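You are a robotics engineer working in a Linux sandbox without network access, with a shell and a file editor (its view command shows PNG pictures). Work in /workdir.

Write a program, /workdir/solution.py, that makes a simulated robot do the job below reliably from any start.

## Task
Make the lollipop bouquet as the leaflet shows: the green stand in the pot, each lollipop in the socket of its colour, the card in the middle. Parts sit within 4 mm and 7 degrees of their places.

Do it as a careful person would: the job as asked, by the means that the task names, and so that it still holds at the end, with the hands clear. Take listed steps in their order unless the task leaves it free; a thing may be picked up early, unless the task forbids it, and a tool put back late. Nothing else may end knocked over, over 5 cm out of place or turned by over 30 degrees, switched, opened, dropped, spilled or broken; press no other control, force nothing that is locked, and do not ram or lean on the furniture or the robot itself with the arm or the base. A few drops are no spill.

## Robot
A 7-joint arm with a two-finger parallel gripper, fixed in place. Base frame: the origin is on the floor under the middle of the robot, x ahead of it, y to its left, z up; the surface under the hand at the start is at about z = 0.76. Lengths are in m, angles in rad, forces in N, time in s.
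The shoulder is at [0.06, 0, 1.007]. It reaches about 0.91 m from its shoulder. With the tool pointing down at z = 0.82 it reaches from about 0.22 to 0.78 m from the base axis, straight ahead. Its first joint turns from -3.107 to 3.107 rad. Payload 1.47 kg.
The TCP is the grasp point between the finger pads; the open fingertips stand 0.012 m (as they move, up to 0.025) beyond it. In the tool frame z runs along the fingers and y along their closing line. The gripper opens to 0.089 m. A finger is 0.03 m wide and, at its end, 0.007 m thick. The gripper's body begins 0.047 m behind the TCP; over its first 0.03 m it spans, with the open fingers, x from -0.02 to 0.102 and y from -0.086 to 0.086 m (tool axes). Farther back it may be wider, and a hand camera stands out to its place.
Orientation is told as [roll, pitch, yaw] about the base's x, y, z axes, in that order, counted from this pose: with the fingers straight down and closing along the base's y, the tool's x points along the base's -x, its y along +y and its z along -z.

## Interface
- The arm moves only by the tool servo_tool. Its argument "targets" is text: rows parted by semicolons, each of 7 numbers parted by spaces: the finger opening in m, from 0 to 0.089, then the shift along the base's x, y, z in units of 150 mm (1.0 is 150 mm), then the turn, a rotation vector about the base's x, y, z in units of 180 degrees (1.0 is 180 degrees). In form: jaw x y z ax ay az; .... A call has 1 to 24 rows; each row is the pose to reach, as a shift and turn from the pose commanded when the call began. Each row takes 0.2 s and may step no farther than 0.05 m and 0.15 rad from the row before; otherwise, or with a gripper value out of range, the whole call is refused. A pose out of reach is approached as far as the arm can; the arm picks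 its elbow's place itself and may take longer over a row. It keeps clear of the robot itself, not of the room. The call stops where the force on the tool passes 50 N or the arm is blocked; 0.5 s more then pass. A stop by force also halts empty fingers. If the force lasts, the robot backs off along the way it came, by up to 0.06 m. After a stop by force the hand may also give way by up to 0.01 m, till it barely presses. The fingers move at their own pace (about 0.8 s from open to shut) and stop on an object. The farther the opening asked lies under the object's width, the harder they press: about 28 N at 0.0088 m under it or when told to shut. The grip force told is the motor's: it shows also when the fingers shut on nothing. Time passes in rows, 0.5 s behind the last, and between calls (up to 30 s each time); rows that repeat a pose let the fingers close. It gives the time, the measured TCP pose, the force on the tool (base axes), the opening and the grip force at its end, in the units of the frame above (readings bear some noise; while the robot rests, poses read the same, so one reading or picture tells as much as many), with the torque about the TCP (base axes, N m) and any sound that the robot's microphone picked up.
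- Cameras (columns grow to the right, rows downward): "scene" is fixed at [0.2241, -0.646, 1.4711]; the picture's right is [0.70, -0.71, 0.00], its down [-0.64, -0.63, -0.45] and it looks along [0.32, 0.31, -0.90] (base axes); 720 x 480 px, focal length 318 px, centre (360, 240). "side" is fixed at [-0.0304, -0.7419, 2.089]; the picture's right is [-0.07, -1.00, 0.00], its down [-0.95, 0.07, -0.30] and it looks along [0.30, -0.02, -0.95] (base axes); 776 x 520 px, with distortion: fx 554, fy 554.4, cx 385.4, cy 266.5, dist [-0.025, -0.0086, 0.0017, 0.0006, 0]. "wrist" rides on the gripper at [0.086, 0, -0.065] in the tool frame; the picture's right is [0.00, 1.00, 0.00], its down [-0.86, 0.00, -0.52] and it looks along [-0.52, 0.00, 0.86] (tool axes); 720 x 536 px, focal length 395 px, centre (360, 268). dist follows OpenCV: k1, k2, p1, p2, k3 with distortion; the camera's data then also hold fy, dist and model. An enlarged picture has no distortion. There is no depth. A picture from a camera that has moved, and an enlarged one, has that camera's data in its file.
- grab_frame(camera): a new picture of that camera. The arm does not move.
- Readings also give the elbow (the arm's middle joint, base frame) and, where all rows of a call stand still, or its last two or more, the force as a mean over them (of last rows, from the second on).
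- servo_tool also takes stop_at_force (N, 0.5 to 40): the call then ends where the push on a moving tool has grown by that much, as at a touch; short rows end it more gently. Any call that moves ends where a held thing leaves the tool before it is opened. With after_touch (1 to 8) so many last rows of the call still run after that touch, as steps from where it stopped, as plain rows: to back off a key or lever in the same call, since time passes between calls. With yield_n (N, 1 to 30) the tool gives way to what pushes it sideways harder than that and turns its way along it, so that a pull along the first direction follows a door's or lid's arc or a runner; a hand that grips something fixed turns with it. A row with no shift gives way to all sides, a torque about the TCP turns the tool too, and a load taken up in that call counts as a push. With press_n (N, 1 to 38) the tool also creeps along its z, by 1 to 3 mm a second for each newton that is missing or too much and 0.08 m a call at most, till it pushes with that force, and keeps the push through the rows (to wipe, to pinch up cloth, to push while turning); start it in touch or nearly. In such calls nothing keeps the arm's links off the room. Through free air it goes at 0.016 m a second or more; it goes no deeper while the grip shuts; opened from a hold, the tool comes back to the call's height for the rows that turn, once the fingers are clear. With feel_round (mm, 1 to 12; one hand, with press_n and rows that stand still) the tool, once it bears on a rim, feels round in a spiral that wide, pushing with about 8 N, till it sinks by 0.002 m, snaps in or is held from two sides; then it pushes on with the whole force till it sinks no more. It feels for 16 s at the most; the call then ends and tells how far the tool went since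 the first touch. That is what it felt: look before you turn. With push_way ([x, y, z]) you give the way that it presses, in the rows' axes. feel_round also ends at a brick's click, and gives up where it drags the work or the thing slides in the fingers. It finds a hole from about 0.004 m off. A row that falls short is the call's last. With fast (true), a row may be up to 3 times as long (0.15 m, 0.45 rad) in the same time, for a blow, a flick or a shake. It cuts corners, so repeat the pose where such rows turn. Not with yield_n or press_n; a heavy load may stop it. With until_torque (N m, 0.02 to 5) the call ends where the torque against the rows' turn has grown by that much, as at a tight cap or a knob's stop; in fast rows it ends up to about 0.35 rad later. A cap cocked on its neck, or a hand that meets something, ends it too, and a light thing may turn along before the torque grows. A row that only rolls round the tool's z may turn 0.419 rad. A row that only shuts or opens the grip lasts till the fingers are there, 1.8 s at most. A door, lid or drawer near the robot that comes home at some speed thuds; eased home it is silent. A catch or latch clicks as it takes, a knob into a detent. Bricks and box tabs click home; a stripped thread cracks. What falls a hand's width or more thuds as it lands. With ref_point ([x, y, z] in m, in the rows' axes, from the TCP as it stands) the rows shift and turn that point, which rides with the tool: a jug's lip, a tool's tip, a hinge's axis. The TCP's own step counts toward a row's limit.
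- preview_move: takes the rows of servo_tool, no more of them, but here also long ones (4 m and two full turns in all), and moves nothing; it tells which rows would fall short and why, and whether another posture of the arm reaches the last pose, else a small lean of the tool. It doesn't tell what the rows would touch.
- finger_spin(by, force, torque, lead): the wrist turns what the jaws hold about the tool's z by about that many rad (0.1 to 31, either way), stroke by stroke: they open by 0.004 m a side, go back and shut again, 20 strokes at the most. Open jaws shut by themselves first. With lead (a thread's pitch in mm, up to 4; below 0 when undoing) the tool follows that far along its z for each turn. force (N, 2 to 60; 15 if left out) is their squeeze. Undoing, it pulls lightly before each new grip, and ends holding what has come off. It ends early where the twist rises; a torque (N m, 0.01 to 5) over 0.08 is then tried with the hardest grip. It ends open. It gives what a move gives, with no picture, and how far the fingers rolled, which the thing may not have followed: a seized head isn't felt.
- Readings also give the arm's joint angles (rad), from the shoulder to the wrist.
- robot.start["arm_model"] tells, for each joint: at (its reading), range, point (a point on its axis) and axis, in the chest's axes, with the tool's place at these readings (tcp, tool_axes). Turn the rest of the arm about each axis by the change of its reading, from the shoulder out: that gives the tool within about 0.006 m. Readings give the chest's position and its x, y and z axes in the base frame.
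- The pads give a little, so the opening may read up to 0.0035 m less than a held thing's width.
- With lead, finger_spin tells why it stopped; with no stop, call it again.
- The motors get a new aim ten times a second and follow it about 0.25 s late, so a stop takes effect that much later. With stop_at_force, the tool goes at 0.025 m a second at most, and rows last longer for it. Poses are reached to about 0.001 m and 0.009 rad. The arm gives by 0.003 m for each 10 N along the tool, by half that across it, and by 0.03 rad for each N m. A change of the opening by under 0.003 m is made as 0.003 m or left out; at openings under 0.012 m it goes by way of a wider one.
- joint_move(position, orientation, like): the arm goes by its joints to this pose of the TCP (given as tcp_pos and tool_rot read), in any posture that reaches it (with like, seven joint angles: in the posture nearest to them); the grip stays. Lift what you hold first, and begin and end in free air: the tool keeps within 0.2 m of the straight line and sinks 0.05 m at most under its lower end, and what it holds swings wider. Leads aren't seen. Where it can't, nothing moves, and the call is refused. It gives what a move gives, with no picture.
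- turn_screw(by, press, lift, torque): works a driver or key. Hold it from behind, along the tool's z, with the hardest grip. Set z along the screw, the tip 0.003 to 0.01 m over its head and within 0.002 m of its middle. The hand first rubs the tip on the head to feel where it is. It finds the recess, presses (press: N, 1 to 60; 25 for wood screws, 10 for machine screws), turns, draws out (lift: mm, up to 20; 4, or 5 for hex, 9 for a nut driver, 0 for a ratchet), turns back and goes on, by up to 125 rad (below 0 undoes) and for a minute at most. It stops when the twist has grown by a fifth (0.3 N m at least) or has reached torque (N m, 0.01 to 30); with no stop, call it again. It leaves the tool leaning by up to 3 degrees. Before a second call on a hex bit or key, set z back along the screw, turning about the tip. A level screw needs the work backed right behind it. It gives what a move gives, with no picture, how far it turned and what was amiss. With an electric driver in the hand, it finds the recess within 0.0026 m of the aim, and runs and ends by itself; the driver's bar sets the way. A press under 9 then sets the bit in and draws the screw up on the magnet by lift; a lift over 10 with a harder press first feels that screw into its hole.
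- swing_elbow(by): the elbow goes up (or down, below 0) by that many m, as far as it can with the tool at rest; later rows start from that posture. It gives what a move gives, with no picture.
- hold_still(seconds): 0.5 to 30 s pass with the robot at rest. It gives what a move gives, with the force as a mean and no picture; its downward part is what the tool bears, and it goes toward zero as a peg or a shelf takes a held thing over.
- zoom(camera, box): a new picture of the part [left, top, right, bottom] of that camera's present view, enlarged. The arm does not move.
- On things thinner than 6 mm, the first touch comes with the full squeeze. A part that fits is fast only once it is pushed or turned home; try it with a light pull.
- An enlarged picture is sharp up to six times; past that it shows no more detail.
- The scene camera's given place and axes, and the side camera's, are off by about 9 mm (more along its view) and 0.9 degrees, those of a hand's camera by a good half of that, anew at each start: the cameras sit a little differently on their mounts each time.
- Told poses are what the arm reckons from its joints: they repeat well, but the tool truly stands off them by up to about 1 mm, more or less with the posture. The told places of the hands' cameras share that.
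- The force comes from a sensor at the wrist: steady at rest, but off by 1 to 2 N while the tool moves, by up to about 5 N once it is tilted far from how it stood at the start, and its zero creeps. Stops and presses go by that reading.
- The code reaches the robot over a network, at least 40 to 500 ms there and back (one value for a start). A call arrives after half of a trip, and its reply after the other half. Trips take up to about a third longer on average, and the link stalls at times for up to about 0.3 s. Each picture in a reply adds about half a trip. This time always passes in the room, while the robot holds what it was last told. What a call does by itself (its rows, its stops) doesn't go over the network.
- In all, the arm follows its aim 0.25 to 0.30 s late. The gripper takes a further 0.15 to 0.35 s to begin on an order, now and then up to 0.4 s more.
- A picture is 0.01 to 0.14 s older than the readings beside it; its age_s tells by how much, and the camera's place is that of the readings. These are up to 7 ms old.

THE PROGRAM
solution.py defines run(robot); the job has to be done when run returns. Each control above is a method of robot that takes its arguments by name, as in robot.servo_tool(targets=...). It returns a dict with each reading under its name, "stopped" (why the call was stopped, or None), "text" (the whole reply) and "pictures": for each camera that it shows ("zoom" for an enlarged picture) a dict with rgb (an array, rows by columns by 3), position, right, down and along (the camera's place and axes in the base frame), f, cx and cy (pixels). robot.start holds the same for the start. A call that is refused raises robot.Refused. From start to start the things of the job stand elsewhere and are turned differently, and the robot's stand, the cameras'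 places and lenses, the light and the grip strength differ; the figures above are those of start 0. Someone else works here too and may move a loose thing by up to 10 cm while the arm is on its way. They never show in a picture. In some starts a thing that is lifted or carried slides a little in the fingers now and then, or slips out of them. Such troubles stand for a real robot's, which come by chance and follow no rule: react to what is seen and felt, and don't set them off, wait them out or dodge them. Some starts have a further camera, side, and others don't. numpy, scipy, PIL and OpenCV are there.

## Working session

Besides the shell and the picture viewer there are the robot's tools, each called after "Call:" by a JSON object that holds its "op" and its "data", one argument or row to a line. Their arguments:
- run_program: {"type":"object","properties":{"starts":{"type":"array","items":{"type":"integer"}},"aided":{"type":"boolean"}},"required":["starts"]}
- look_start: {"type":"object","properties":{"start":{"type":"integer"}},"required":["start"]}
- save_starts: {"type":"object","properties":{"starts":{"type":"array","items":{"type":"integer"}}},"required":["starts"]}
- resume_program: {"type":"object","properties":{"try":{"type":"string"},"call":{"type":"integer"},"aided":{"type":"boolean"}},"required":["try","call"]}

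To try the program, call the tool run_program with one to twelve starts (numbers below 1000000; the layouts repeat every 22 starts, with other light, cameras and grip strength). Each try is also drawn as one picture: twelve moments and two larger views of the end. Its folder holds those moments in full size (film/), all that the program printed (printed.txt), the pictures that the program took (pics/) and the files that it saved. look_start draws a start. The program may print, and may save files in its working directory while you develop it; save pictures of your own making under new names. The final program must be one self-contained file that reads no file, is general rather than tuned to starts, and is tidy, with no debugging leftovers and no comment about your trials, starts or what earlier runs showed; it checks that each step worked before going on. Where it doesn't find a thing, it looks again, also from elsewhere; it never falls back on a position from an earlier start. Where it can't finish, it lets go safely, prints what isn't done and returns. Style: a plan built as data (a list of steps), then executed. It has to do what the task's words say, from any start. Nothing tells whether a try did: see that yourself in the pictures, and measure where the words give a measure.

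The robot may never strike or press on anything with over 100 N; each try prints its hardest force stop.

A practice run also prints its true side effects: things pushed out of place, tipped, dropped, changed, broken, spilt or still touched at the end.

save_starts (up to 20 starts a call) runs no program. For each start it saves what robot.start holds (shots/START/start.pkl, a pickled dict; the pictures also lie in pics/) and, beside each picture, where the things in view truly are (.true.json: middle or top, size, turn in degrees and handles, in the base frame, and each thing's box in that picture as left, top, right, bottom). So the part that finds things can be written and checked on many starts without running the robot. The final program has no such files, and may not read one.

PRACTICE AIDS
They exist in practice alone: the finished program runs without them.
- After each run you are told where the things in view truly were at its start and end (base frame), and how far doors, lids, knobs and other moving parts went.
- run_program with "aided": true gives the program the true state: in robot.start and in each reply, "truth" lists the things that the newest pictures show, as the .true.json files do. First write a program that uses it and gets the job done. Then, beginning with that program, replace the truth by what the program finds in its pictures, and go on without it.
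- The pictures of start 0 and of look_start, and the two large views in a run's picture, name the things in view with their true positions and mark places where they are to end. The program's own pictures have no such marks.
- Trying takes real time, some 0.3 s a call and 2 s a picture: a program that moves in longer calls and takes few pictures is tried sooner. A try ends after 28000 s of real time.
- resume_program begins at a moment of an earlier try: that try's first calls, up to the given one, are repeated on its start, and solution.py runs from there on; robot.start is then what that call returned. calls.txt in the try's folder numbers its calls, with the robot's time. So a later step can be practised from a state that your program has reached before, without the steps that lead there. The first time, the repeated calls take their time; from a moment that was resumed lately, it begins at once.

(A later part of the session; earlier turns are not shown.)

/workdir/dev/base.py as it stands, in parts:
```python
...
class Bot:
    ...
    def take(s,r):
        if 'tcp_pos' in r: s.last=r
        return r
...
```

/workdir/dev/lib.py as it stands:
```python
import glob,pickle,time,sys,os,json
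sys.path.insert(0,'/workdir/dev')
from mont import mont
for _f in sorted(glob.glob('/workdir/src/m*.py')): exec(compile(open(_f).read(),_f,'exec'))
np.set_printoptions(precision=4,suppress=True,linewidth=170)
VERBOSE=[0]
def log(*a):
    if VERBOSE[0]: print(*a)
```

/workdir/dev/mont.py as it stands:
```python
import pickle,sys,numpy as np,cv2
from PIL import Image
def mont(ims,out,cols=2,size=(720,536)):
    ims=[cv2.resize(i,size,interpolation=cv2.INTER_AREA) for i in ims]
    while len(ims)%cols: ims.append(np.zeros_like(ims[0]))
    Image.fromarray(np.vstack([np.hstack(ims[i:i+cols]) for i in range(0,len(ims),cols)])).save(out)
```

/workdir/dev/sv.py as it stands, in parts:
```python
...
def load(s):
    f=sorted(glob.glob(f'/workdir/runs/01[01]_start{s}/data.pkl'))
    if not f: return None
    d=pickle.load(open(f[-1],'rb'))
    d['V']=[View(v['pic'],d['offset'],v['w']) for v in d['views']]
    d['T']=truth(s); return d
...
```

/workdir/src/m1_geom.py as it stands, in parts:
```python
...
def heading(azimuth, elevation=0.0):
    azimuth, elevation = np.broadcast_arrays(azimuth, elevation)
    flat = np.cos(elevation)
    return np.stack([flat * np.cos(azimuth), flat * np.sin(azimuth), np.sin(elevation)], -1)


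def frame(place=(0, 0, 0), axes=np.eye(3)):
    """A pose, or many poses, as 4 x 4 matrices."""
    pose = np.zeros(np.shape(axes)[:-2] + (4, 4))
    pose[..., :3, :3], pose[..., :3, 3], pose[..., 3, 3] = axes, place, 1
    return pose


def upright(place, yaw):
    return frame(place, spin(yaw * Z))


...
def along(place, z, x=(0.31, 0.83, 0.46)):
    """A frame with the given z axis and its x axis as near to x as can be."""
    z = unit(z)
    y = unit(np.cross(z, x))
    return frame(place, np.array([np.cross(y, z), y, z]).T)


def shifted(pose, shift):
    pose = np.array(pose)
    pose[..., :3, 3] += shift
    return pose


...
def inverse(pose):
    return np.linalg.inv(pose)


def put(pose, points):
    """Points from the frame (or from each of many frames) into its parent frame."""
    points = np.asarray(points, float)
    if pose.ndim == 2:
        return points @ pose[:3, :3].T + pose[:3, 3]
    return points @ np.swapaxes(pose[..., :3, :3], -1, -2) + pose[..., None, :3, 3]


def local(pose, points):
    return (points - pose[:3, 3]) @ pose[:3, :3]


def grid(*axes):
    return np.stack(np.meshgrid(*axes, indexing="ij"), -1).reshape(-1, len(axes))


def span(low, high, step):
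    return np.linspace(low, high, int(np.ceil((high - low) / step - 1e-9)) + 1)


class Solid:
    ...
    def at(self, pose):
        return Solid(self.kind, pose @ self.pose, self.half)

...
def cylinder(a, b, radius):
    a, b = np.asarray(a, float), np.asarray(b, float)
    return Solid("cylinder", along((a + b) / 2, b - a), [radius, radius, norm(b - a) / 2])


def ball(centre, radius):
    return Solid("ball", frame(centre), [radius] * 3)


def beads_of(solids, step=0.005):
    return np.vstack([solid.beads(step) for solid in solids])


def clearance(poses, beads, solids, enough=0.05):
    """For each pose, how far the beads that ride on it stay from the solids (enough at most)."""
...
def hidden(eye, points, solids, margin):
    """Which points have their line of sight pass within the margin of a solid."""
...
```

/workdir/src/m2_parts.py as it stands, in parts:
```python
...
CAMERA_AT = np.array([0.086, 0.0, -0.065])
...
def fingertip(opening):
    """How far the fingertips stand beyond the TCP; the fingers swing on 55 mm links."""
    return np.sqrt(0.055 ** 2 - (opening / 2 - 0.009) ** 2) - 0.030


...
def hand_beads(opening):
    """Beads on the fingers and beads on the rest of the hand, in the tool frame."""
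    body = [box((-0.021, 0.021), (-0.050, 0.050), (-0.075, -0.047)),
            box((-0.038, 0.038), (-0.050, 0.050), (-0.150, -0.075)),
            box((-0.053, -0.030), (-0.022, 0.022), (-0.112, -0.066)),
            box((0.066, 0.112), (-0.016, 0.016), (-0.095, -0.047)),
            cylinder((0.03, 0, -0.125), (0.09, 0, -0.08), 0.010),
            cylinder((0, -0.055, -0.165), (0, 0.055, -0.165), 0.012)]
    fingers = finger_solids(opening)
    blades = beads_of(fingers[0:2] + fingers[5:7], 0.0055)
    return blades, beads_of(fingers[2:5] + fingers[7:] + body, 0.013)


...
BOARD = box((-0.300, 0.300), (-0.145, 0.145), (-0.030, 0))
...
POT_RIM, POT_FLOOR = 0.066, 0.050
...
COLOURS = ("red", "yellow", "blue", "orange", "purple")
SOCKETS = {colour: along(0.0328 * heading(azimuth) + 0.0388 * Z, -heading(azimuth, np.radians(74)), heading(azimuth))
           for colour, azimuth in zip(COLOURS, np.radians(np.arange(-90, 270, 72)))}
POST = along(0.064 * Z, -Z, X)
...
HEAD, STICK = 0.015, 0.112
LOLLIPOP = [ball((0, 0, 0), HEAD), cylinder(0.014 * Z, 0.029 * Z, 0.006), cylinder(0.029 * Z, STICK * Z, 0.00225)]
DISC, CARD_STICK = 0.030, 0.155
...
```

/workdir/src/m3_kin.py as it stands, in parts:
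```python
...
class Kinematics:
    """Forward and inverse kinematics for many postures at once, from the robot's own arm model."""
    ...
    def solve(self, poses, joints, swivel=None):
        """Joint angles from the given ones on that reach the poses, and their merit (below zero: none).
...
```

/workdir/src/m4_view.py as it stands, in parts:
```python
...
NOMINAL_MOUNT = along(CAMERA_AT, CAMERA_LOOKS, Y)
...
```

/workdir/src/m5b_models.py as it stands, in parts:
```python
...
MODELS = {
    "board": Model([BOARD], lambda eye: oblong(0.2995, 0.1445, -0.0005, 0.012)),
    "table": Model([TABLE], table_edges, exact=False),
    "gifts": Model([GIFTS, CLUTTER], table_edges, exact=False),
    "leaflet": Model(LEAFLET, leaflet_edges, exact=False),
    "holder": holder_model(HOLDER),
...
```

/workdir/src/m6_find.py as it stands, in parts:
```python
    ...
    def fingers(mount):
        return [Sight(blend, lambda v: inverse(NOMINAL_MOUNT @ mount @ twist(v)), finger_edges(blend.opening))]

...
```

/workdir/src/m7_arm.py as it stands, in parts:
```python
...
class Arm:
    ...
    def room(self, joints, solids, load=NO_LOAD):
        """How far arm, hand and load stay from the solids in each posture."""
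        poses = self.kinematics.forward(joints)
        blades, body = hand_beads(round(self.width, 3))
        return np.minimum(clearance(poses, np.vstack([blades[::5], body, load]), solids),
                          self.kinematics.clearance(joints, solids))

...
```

View /workdir/pics/a.png

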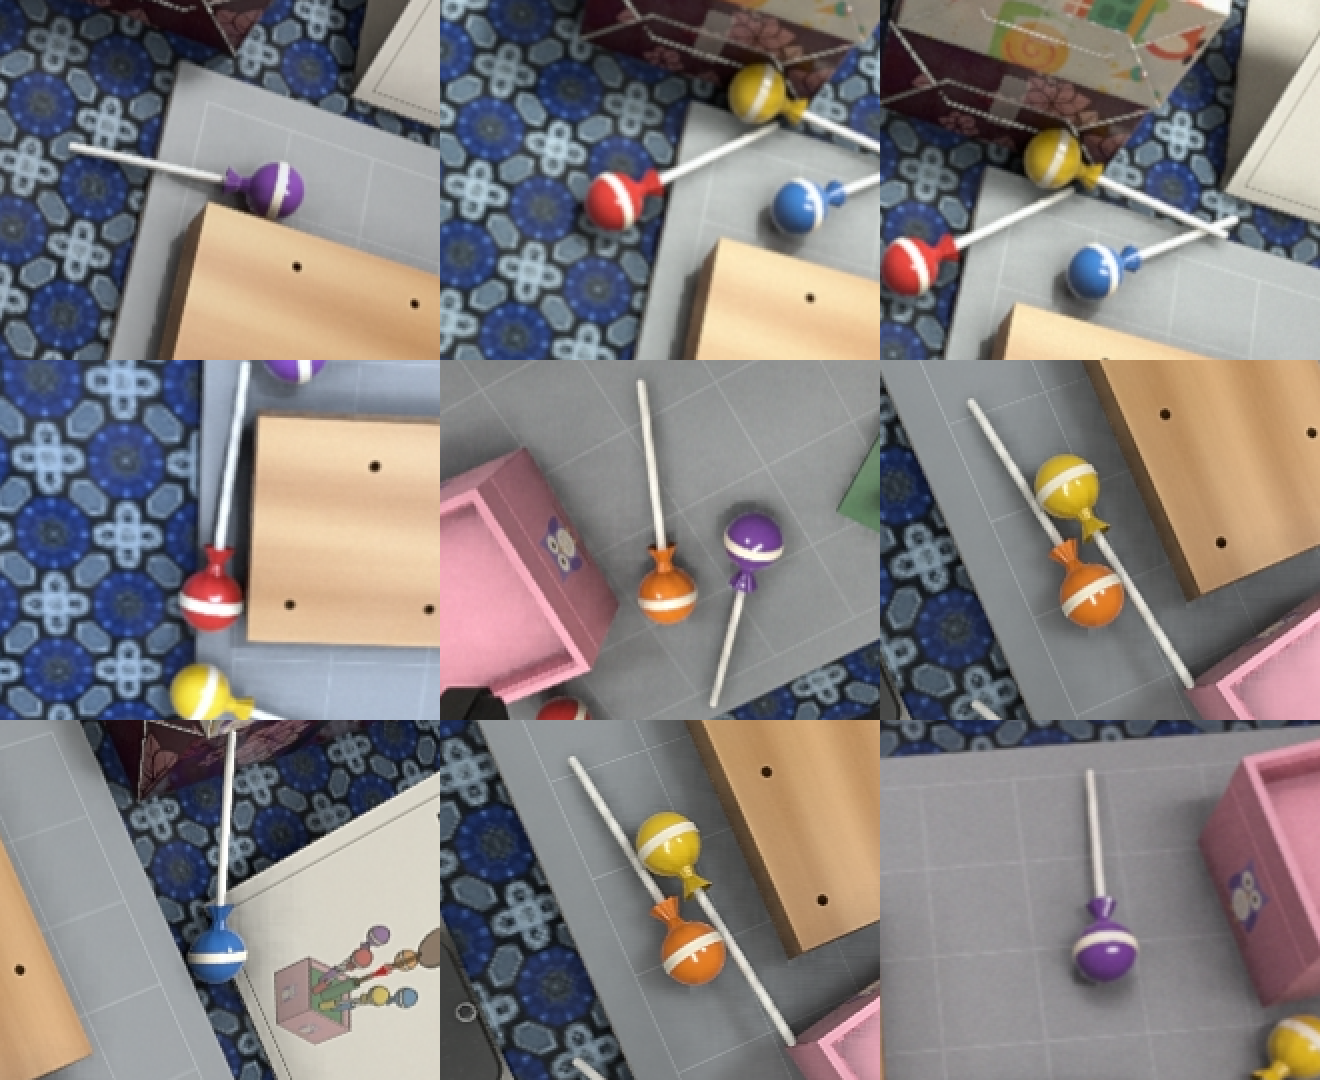

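```bash
cd /workdir; python3 - <<'E'
p='src/m2_parts.py'; s=open(p).read()
s=s.replace('''    """Beads on the fingers and beads on the rest of the hand, in the tool frame."""''','''    """Beads on the fingertips, on the rest of the fingers and on the rest of the hand, in the tool frame."""''')
s=s.replace('''    return blades, beads_of(fingers[2:5] + fingers[7:] + body, 0.013)''','''    tip = blades[:, 2] > fingertip(opening) - 0.0061
    return blades[tip], blades[~tip], beads_of(fingers[2:5] + fingers[7:] + body, 0.013)''')
s=s.replace('''LOLLIPOP = [ball((0, 0, 0), HEAD), cylinder(0.014 * Z, 0.029 * Z, 0.006), cylinder(0.029 * Z, STICK * Z, 0.00225)]''','''LOLLIPOP = [ball((0, 0, 0), HEAD), cylinder(0.029 * Z, STICK * Z, 0.00225),
            cylinder(0.014 * Z, 0.024 * Z, 0.0038), cylinder(0.023 * Z, 0.029 * Z, 0.006)]''')
open(p,'w').write(s)
p='src/m7_arm.py'; s=open(p).read()
s=s.replace('''        blades, body = hand_beads(round(self.width, 3))
        return np.minimum(clearance(poses, np.vstack([blades[::5], body, load]), solids),''','''        tips, _, body = hand_beads(round(self.width, 3))
        return np.minimum(clearance(poses, np.vstack([tips[::3], body, load]), solids),''')
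open(p,'w').write(s)
E
cat > src/m8_plan.py <<'E'


# ---------------------------------------------------------------- ways to hold the parts, and places for them

# A hold grips one of a part's solids. It offers a grasp for each mix of its options, the first of each being the best:
# the tool's azimuth, lean and slant about an axis (degrees), a station on that axis, and the station's x and z in the tool.
Hold = namedtuple("Hold", "solid axis opening width cost options")
ALL_ROUND = range(0, 360, 12)
HEAD_SLANTS = -48, -54, -42, -36, -30, -20, -10, 0, 10, 20


def plumb(pose):
    return along(pose[:3, 3], -Z, pose[:3, 2])


LOLLIPOP_HOLDS = [
    Hold(0, plumb, 0.046, 0.030, 0.0, (ALL_ROUND, (0, 8, -8), HEAD_SLANTS, [0], (-0.007, 0, 0.007), (0.016, 0.019))),
    Hold(0, plumb, 0.038, 0.030, 0.5, (ALL_ROUND, (0, 10, -10, 18, -18, 25, -25), HEAD_SLANTS, [0],
                                       (-0.007, -0.010, 0, 0.010), (0.016, 0.019, 0.0215))),
    Hold(1, np.array, 0.014, 0.0045, 1.0, (ALL_ROUND, [0], (84, 90, 96, 78, 102, 66, 114, 54), span(0.047, 0.107, 0.010),
                                           [0], (0.017, 0.019, 0.021, 0.0225)))]
HOLDS = {
    "stand": [Hold(1, lambda pose: pose @ POST, 0.036, 0.018, 0.0,
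                   (ALL_ROUND, (0, 10, -10), (0, 8, -8, 16, -16, 24, -24, 32, -32), (0.011, 0.007), [0], [0.015]))],
    "card": [Hold(1, np.array, 0.020, 0.0058, 0.0, (ALL_ROUND, [0], (45, 35, 55, 65), (0.066, 0.058, 0.074), [0], [0.014]))],
    **dict.fromkeys(COLOURS, LOLLIPOP_HOLDS)}
TIPS = {"stand": 0 * Z, "card": CARD_STICK * Z, **dict.fromkeys(COLOURS, STICK * Z)}


def tools_for(hold, pose):
    """The tool poses that a hold offers on a part at this pose, and their costs."""
    rows = grid(*hold.options)
    axes = Rotation.from_euler("ZXY", rows[:, :3] * [1, 1, -1], degrees=True).as_matrix()
    places = rows[:, 3:4] * Z - rows[:, 4:5] * axes[:, :, 0] - rows[:, 5:6] * axes[:, :, 2]
    return hold.axis(pose) @ frame(places, axes), hold.cost + np.abs(rows - rows[0]) @ [0, 0.02, 0.012, 12, 15, 120]


# A berth is where a part goes: its seats there, all as good, and the way in, both in the frame of the host.
# The last stretch of the way, the depth, lies in a hole.
Berth = namedtuple("Berth", "host seats way depth")
SOCKET_DEPTH, POST_DEPTH = 0.030, 0.030


def berth_in_hole(host, mouth, depth, length, rolls):
    seats = [mouth @ upright((depth - length) * Z, roll) for roll in np.radians(rolls)]
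    return Berth(host, np.array(seats), mouth[:3, 2], depth)


BERTHS = {
    "stand": Berth("pot", np.array([upright(POT_FLOOR * Z, k * np.pi / 2) for k in range(4)]), -Z, POT_RIM - POT_FLOOR),
    "card": berth_in_hole("stand", POST, POST_DEPTH, CARD_STICK, [0]),
    **{colour: berth_in_hole("stand", SOCKETS[colour], SOCKET_DEPTH, STICK, ALL_ROUND) for colour in COLOURS}}


# ---------------------------------------------------------------- choosing grasps and seats

FLOOR = ("board", "table")
Grasp = namedtuple("Grasp", "hold tool hover posture merit")
Delivery = namedtuple("Delivery", "grasp seat posture merit")


def solids_of(poses, names=None, but=()):
    return [solid.at(pose) for name, pose in poses.items() if name in (names or poses) and name not in but
            for solid in MODELS[name].bulk]


def stands_in_hole(pose):
    return pose[2, 2] < -0.9


def way_out(pose):
    """The shift that takes a part up."""
    return -0.08 * pose[:3, 2] if stands_in_hole(pose) else 0.08 * Z


def hover_over(tools, way, depth):
    """The shift from a seat to where the hand camera has both part and host in sight."""
    return -(depth + 0.035) * way - 0.035 * tools[..., :3, 2]


class Planner:
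    """Rates the ways to take a part and to bring it to a berth, with all other things where they are."""

    def __init__(self, kinematics, poses, name):
        self.kinematics, self.poses, self.name = kinematics, poses, name
        self.floor = solids_of(poses, FLOOR)
        self.others = solids_of(poses, but=(name, *FLOOR))
        self.beads = beads_of(MODELS[name].bulk, 0.004)

    def elbow_room(self, tools, shifts, opening, own=()):
        """How freely the hand passes from the tool poses by these shifts: 1 at best, below 0 not at all."""
        tips, blades, body = hand_beads(opening)
        tests = [(tips, self.floor, 0.0005, 0.002), (tips, own, 0.001, 0.003), (tips, self.others, 0.0012, 0.010),
                 (blades, own, 0.001, 0.003), (blades, self.others, 0.0012, 0.010),
                 (body, own, 0.003, 0.006), (body, self.others, 0.004, 0.022), (body, self.floor, 0.005, 0.012)]
        merit = np.ones(len(tools))
        for shift, (beads, solids, least, ample) in itertools.product(shifts, tests):
            left = merit > 0
            room = clearance(shifted(tools, shift)[left], beads, solids, ample)
            merit[left] = np.minimum(merit[left], (room - least) / (ample - least))
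        return merit

    def reach(self, tools, shifts):
        """The postures at the first shift, and how easily the arm goes on from there by the others."""
        postures, merit = self.kinematics.postures(shifted(tools, shifts[0]))
        joints = postures
        for shift in shifts:
            joints, ease = self.kinematics.solve(shifted(tools, shift), joints)
            room = self.kinematics.clearance(joints, self.floor + self.others)
            merit = np.min([merit, ease, 8 * (room - 0.012)], 0)
        return postures, np.minimum(merit / 0.25 - 0.1, 1)

    def pinned(self):
        """Whether a lollipop lies on the part."""
        pose = self.poses[self.name]
        path = [shifted(pose, share * way_out(pose)) for share in span(0.04, 1, 0.03)]
        return clearance(path, self.beads, solids_of(self.poses, COLOURS, [self.name])).min() < -0.002

    def tip_shows(self, held):
        """For each pose of the part in the hand, whether the hand camera sees its tip from above."""
        tips = local(NOMINAL_MOUNT, (held @ np.r_[TIPS[self.name], 1])[..., :3])
        right, down = np.moveaxis(tips[..., :2] / np.maximum(tips[..., 2:], 1e-3), -1, 0)
        return (np.abs(right) < 0.5) & (down > -0.62) & (down < 0.05) & (np.abs(held[..., 2, 2]) > 0.4)

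    def grasps(self, hold, aimed):
        """Grasps of this hold, about the best first; aimed ones keep the tip in sight."""
        pose = self.poses[self.name]
        tools, costs = tools_for(hold, pose)
        own = [solid.at(pose) for index, solid in enumerate(MODELS[self.name].bulk) if index != hold.solid]
        order = np.argsort(costs, kind="stable")
        order = order[(tools[order, 2, 2] < -0.3) & (self.tip_shows(inverse(tools[order]) @ pose) | (not aimed))]
        lift = way_out(pose)
        for first in range(0, len(order), 500):
            some, cost = tools[order[first:first + 500]], costs[order[first:first + 500]]
            hover = -0.08 * some[:, :3, 2] if stands_in_hole(pose) else np.tile(lift, (len(some), 1))
            room = self.elbow_room(some, [share * hover for share in (0, 0.2, 0.45, 0.7, 1)], hold.opening, own)
            left = np.flatnonzero(room > 0)
            room[left] = np.min([room[left], self.elbow_room(some[left], [0], hold.width, own),
                                 self.elbow_room(some[left], [lift / 2, lift], hold.width)], 0)
            left = np.flatnonzero(room > 0)
            if len(left):
                postures, ease = self.reach(some[left], [hover[left], 0, lift])
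                merit = room[left] + ease - cost[left]
                for k in np.argsort(-merit):
                    if ease[k] > 0:
                        yield Grasp(hold, some[left[k]], hover[left[k]], postures[k], merit[k])

    def delivery(self, grasps, berth):
        """The best of these grasps (of one hold) with its best seat in the berth, or None."""
        hold, host = grasps[0].hold, self.poses[berth.host]
        pairs = grid(range(len(grasps)), range(len(berth.seats)))
        goals, way = host @ berth.seats[pairs[:, 1]], host[:3, :3] @ berth.way
        tools = goals @ inverse(self.poses[self.name]) @ np.array([grasp.tool for grasp in grasps])[pairs[:, 0]]
        hover, back = hover_over(tools, way, berth.depth), -0.06 * tools[:, :3, 2]
        inward = [0, -berth.depth * way, (hover - berth.depth * way) / 2, hover]
        room = np.minimum(self.elbow_room(tools, inward, hold.width),
                          self.elbow_room(tools, [0, back / 3, back], hold.opening))
        bystanders = solids_of(self.poses, but=(self.name, berth.host, "pot", *FLOOR))
        for shift in inward:
            room = np.minimum(room, 150 * (clearance(shifted(goals, shift), self.beads, bystanders, 0.01) - 0.002))
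        if berth.depth:
            mouth = put(goals[0], TIPS[self.name]) - (berth.depth + 0.004) * way
            room[hidden(mouth, put(tools, [CAMERA_AT])[:, 0] - berth.depth * way, self.others, 0.002)] -= 0.8
        left = np.flatnonzero(room > 0)
        if not len(left):
            return None
        postures, ease = self.reach(tools[left], [hover[left], -berth.depth * way, 0, back[left]])
        merit = room[left] + ease + np.array([grasp.merit for grasp in grasps])[pairs[left, 0]]
        best = np.where(ease > 0, merit, -np.inf).argmax()
        grasp, seat = pairs[left[best]]
        return Delivery(grasps[grasp], berth.seats[seat], postures[best], merit[best]) if ease[best] > 0 else None

    def choose(self, berth):
        """The best way to take the part and bring it to the berth, or None."""
        best = None
        for hold in HOLDS[self.name]:
            grasps = self.grasps(hold, berth.depth > 0)
            for _ in range(4):
                if best and best.merit > 3.3 - hold.cost:
                    return best
                some = list(itertools.islice(grasps, max(4, 180 // len(berth.seats))))
                delivery = some and self.delivery(some, berth)
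                if delivery and (not best or delivery.merit > best.merit):
                    best = delivery
                if not some or (best and best.merit > some[-1].merit + 1.7):
                    break
        return best

    def clearing(self):
        """A berth of free places on the board from which a lying lollipop is easy to take."""
        board, hold = self.poses["board"], LOLLIPOP_HOLDS[0]
        spots = np.array([along((x, y, HEAD + 0.0015), heading(yaw, -0.11), Z) for x, y, yaw in
                          grid(span(-0.26, 0.26, 0.04), span(-0.11, 0.11, 0.037), np.radians(range(0, 360, 30)))])
        spots = spots[(np.abs(put(spots, [STICK * Z])[:, 0, :2]) < BOARD.half[:2] - 0.008).all(1)]
        room = clearance(board @ spots, self.beads, self.others)
        spots = spots[np.argsort(-room)[:160]]
        tools = board @ spots @ inverse(spots[0]) @ tools_for(hold, spots[0])[0][0]
        merit = self.elbow_room(tools, [0, 0.04 * Z], hold.opening) + np.sort(room)[::-1][:160] / 0.05
        merit += self.reach(tools, [0.08 * Z, 0])[1] + np.random.default_rng(0).uniform(0, 0.3, len(spots))
        rolls = [upright((0, 0, 0), roll) for roll in (0, 0.3, -0.3, 0.6, -0.6)]
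        return Berth("board", np.array([spot @ roll for spot in spots[np.argsort(-merit)[:16]] for roll in rolls]), -Z, 0.0)
E
cat > dev/tplan.py <<'E'
import sys; sys.path.insert(0,'/workdir/dev')
from lib import *
W=pickle.load(open('/workdir/dev/worlds.pkl','rb'))
def desc(g,pose):
    h=inverse(g.tool)@pose
    return f"h{g.hold.solid}/{g.hold.opening*1e3:.0f} phi{np.degrees(np.arctan2(h[0,2],h[2,2])):.0f} m{g.merit:.2f}"
def sim(s,P,kin,verbose=True):
    P=dict(P); P['gifts']=P['table']; out=[]; t0=time.time(); ok=True
    def do(name,berth,force=False):
        pl=Planner(kin,P,name)
        if pl.pinned() and not force: out.append(name+':pinned'); return False
        if berth is None: berth=pl.clearing()
        d=pl.choose(berth)
        if d is None: out.append(f'{name}>{berth.host}:none'); return False
        g=d.grasp
        out.append(f'{name}>{berth.host} {desc(g,P[name])} d{d.merit-g.merit:.2f}'); P[name]=P[berth.host]@d.seat; return True
    b=BERTHS['stand']; k=np.argmax((P['pot']@b.seats)[:,:3,1]@P['board'][:3,1]); b=b._replace(seats=b.seats[k:k+1])
    if not do('stand',b):
        near=min(COLOURS,key=lambda c:clearance(P[c],beads_of(LOLLIPOP),solids_of(P,['stand','pot']))[0])
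        ok&=do(near,None) and do('stand',b)
    todo=list(COLOURS)
    for rnd in range(4):
        for c in list(todo):
            if do(c,BERTHS[c],rnd>1) or (rnd and do(c,None,rnd>1) and do(c,BERTHS[c])): todo.remove(c)
    ok&=not todo
    ok&=do('card',BERTHS['card'])
    if verbose: print(s,ok,f'{time.time()-t0:.1f}s',' | '.join(out),flush=True)
    return ok,out
if __name__=='__main__':
  for s in [int(a) for a in sys.argv[1:]] or range(12):
    sim(s,W[s],Kinematics(pickle.load(open(f'/workdir/shots/{s}/start.pkl','rb'))))
E
python3 dev/tplan.py
```

```text
0 True 5.4s stand>pot h1/36 phi-172 m1.90 d2.00 | red>stand h0/46 phi37 m2.00 d2.00 | yellow>stand:none | blue>stand h0/38 phi63 m-0.84 d2.00 | orange>stand h0/46 phi41 m1.43 d2.00 | purple>stand h0/46 phi36 m2.00 d2.00 | yellow>stand:none | yellow>board h0/46 phi-131 m2.00 d2.00 | yellow>stand h0/46 phi36 m2.00 d2.00 | card>stand h1/20 phi45 m2.00 d1.09
1 True 5.2s stand>pot h1/36 phi180 m2.00 d2.00 | red>stand h0/38 phi34 m-0.20 d2.00 | yellow>stand:none | blue>stand h0/46 phi29 m1.38 d2.00 | orange>stand h0/46 phi51 m1.56 d2.00 | purple>stand h0/38 phi18 m-0.46 d2.00 | yellow>stand:none | yellow>board h1/14 phi84 m-0.44 d2.00 | yellow>stand h0/46 phi36 m2.00 d2.00 | card>stand h1/20 phi45 m2.00 d1.09
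2 True 8.1s stand>pot h1/36 phi180 m2.00 d2.00 | red>stand h0/46 phi35 m2.00 d2.00 | yellow>stand h0/46 phi36 m2.00 d2.00 | blue>stand:none | orange>stand:none | purple>stand h0/46 phi36 m2.00 d2.00 | blue>stand:none | blue>board h1/14 phi84 m0.52 d2.00 | blue>stand h0/46 phi36 m2.00 d2.00 | orange>stand:none | orange>board h0/46 phi-119 m1.30 d2.00 | orange>stand h0/46 phi35 m2.00 d2.00 | card>stand h1/20 phi45 m2.00 d1.09
3 True 7.7s stand>pot h1/36 phi180 m2.00 d2.00 | red>stand h0/46 phi40 m2.00 d2.00 | yellow>stand:none | blue:pinned | orange>stand h0/46 phi52 m1.30 d2.00 | purple>stand h0/46 phi28 m1.15 d2.00 | yellow>stand:none | yellow>board:none | blue:pinned | blue:pinned | yellow>stand:none | yellow>board:none | blue>stand h0/46 phi52 m1.02 d2.00 | yellow>stand:none | yellow>board h1/14 phi90 m-1.75 d2.00 | yellow>stand h0/46 phi36 m2.00 d2.00 | card>stand h1/20 phi55 m1.78 d1.19
4 True 3.0s stand>pot h1/36 phi-172 m1.90 d2.00 | red>stand h0/46 phi36 m2.00 d2.00 | yellow>stand h0/46 phi39 m1.88 d2.00 | blue>stand h0/46 phi35 m2.00 d1.98 | orange>stand h0/46 phi41 m2.00 d2.00 | purple>stand h0/46 phi42 m1.27 d2.00 | card>stand h1/20 phi45 m1.75 d1.09
5 True 5.5s stand>pot h1/36 phi-172 m1.90 d2.00 | red>stand:none | yellow>stand h0/46 phi50 m1.15 d2.00 | blue>stand h0/46 phi40 m0.55 d2.00 | orange>stand h0/46 phi36 m2.00 d2.00 | purple>stand h0/38 phi29 m-0.08 d2.00 | red>stand:none | red>board h0/38 phi-42 m-1.09 d2.00 | red>stand h0/46 phi36 m2.00 d2.00 | card>stand h1/20 phi45 m1.60 d1.09
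6 True 6.2s stand>pot h1/36 phi-180 m2.00 d2.00 | red>stand h0/46 phi58 m0.41 d2.00 | yellow>stand:none | blue>stand h0/46 phi28 m1.49 d2.00 | orange>stand h0/38 phi40 m0.02 d2.00 | purple>stand h0/46 phi47 m1.04 d2.00 | yellow>stand:none | yellow>board h1/14 phi96 m-0.24 d2.00 | yellow>stand h0/46 phi36 m2.00 d2.00 | card>stand h1/20 phi45 m2.00 d1.09
7 False 2.8s stand>pot h1/36 phi-172 m1.90 d1.96 | red>stand h0/46 phi48 m1.86 d2.00 | yellow>stand h0/46 phi53 m1.50 d1.79 | blue>stand h0/46 phi50 m0.96 d2.00 | orange>stand h0/46 phi41 m1.64 d2.00 | purple>stand h0/46 phi28 m1.79 d2.00 | card>stand:none
8 True 4.1s stand>pot h1/36 phi-180 m2.00 d2.00 | red>stand:none | yellow>stand h1/14 phi66 m-0.16 d1.97 | blue>stand h0/46 phi28 m1.73 d2.00 | orange>stand h0/38 phi45 m0.07 d2.00 | purple>stand h0/38 phi62 m-0.41 d2.00 | red>stand h1/14 phi66 m-1.01 d1.26 | card>stand h1/20 phi45 m2.00 d1.09
9 True 9.2s stand>pot h1/36 phi-172 m1.90 d2.00 | red>stand h0/46 phi23 m1.41 d2.00 | yellow>stand:none | blue>stand:none | orange>stand:none | purple>stand:none | yellow>stand:none | yellow>board h0/38 phi-88 m-0.81 d2.00 | yellow>stand h0/46 phi36 m2.00 d2.00 | blue>stand:none | blue>board h1/14 phi78 m-0.80 d2.00 | blue>stand h0/46 phi36 m2.00 d2.00 | orange>stand h0/46 phi57 m-0.57 d2.00 | purple>stand:none | purple>board h0/46 phi-112 m0.84 d1.72 | purple>stand h0/46 phi36 m2.00 d2.00 | card>stand h1/20 phi45 m2.00 d1.08
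10 True 5.1s stand>pot h1/36 phi-172 m1.86 d2.00 | red>stand h1/14 phi66 m-0.85 d1.97 | yellow>stand:none | blue>stand h0/46 phi35 m2.00 d2.00 | orange>stand h0/46 phi60 m0.51 d2.00 | purple>stand h0/46 phi36 m2.00 d2.00 | yellow>stand:none | yellow>board h1/14 phi84 m0.51 d1.90 | yellow>stand h0/46 phi35 m2.00 d2.00 | card>stand h1/20 phi55 m1.49 d1.07
11 True 5.2s stand>pot h1/36 phi180 m2.00 d2.00 | red>stand h0/46 phi19 m1.17 d2.00 | yellow>stand:none | blue>stand:none | orange>stand h0/46 phi34 m1.64 d2.00 | purple>stand h0/46 phi47 m1.22 d2.00 | yellow>stand:none | yellow>board h1/14 phi90 m-0.11 d2.00 | yellow>stand h0/46 phi36 m2.00 d2.00 | blue>stand h0/38 phi28 m-0.77 d0.25 | card>stand h1/20 phi45 m2.00 d1.09
```

```bash
cd /workdir; python3 - <<'E'
import sys; sys.path.insert(0,'dev')
from mont import *
import glob
f=sorted(glob.glob('runs/005_start0/pics/*zoom.png'))[-8:]
mont([np.array(Image.open(x).convert('RGB')) for x in f],'pics/b.png',3,(540,402))
E
```

```text
(no output)
```

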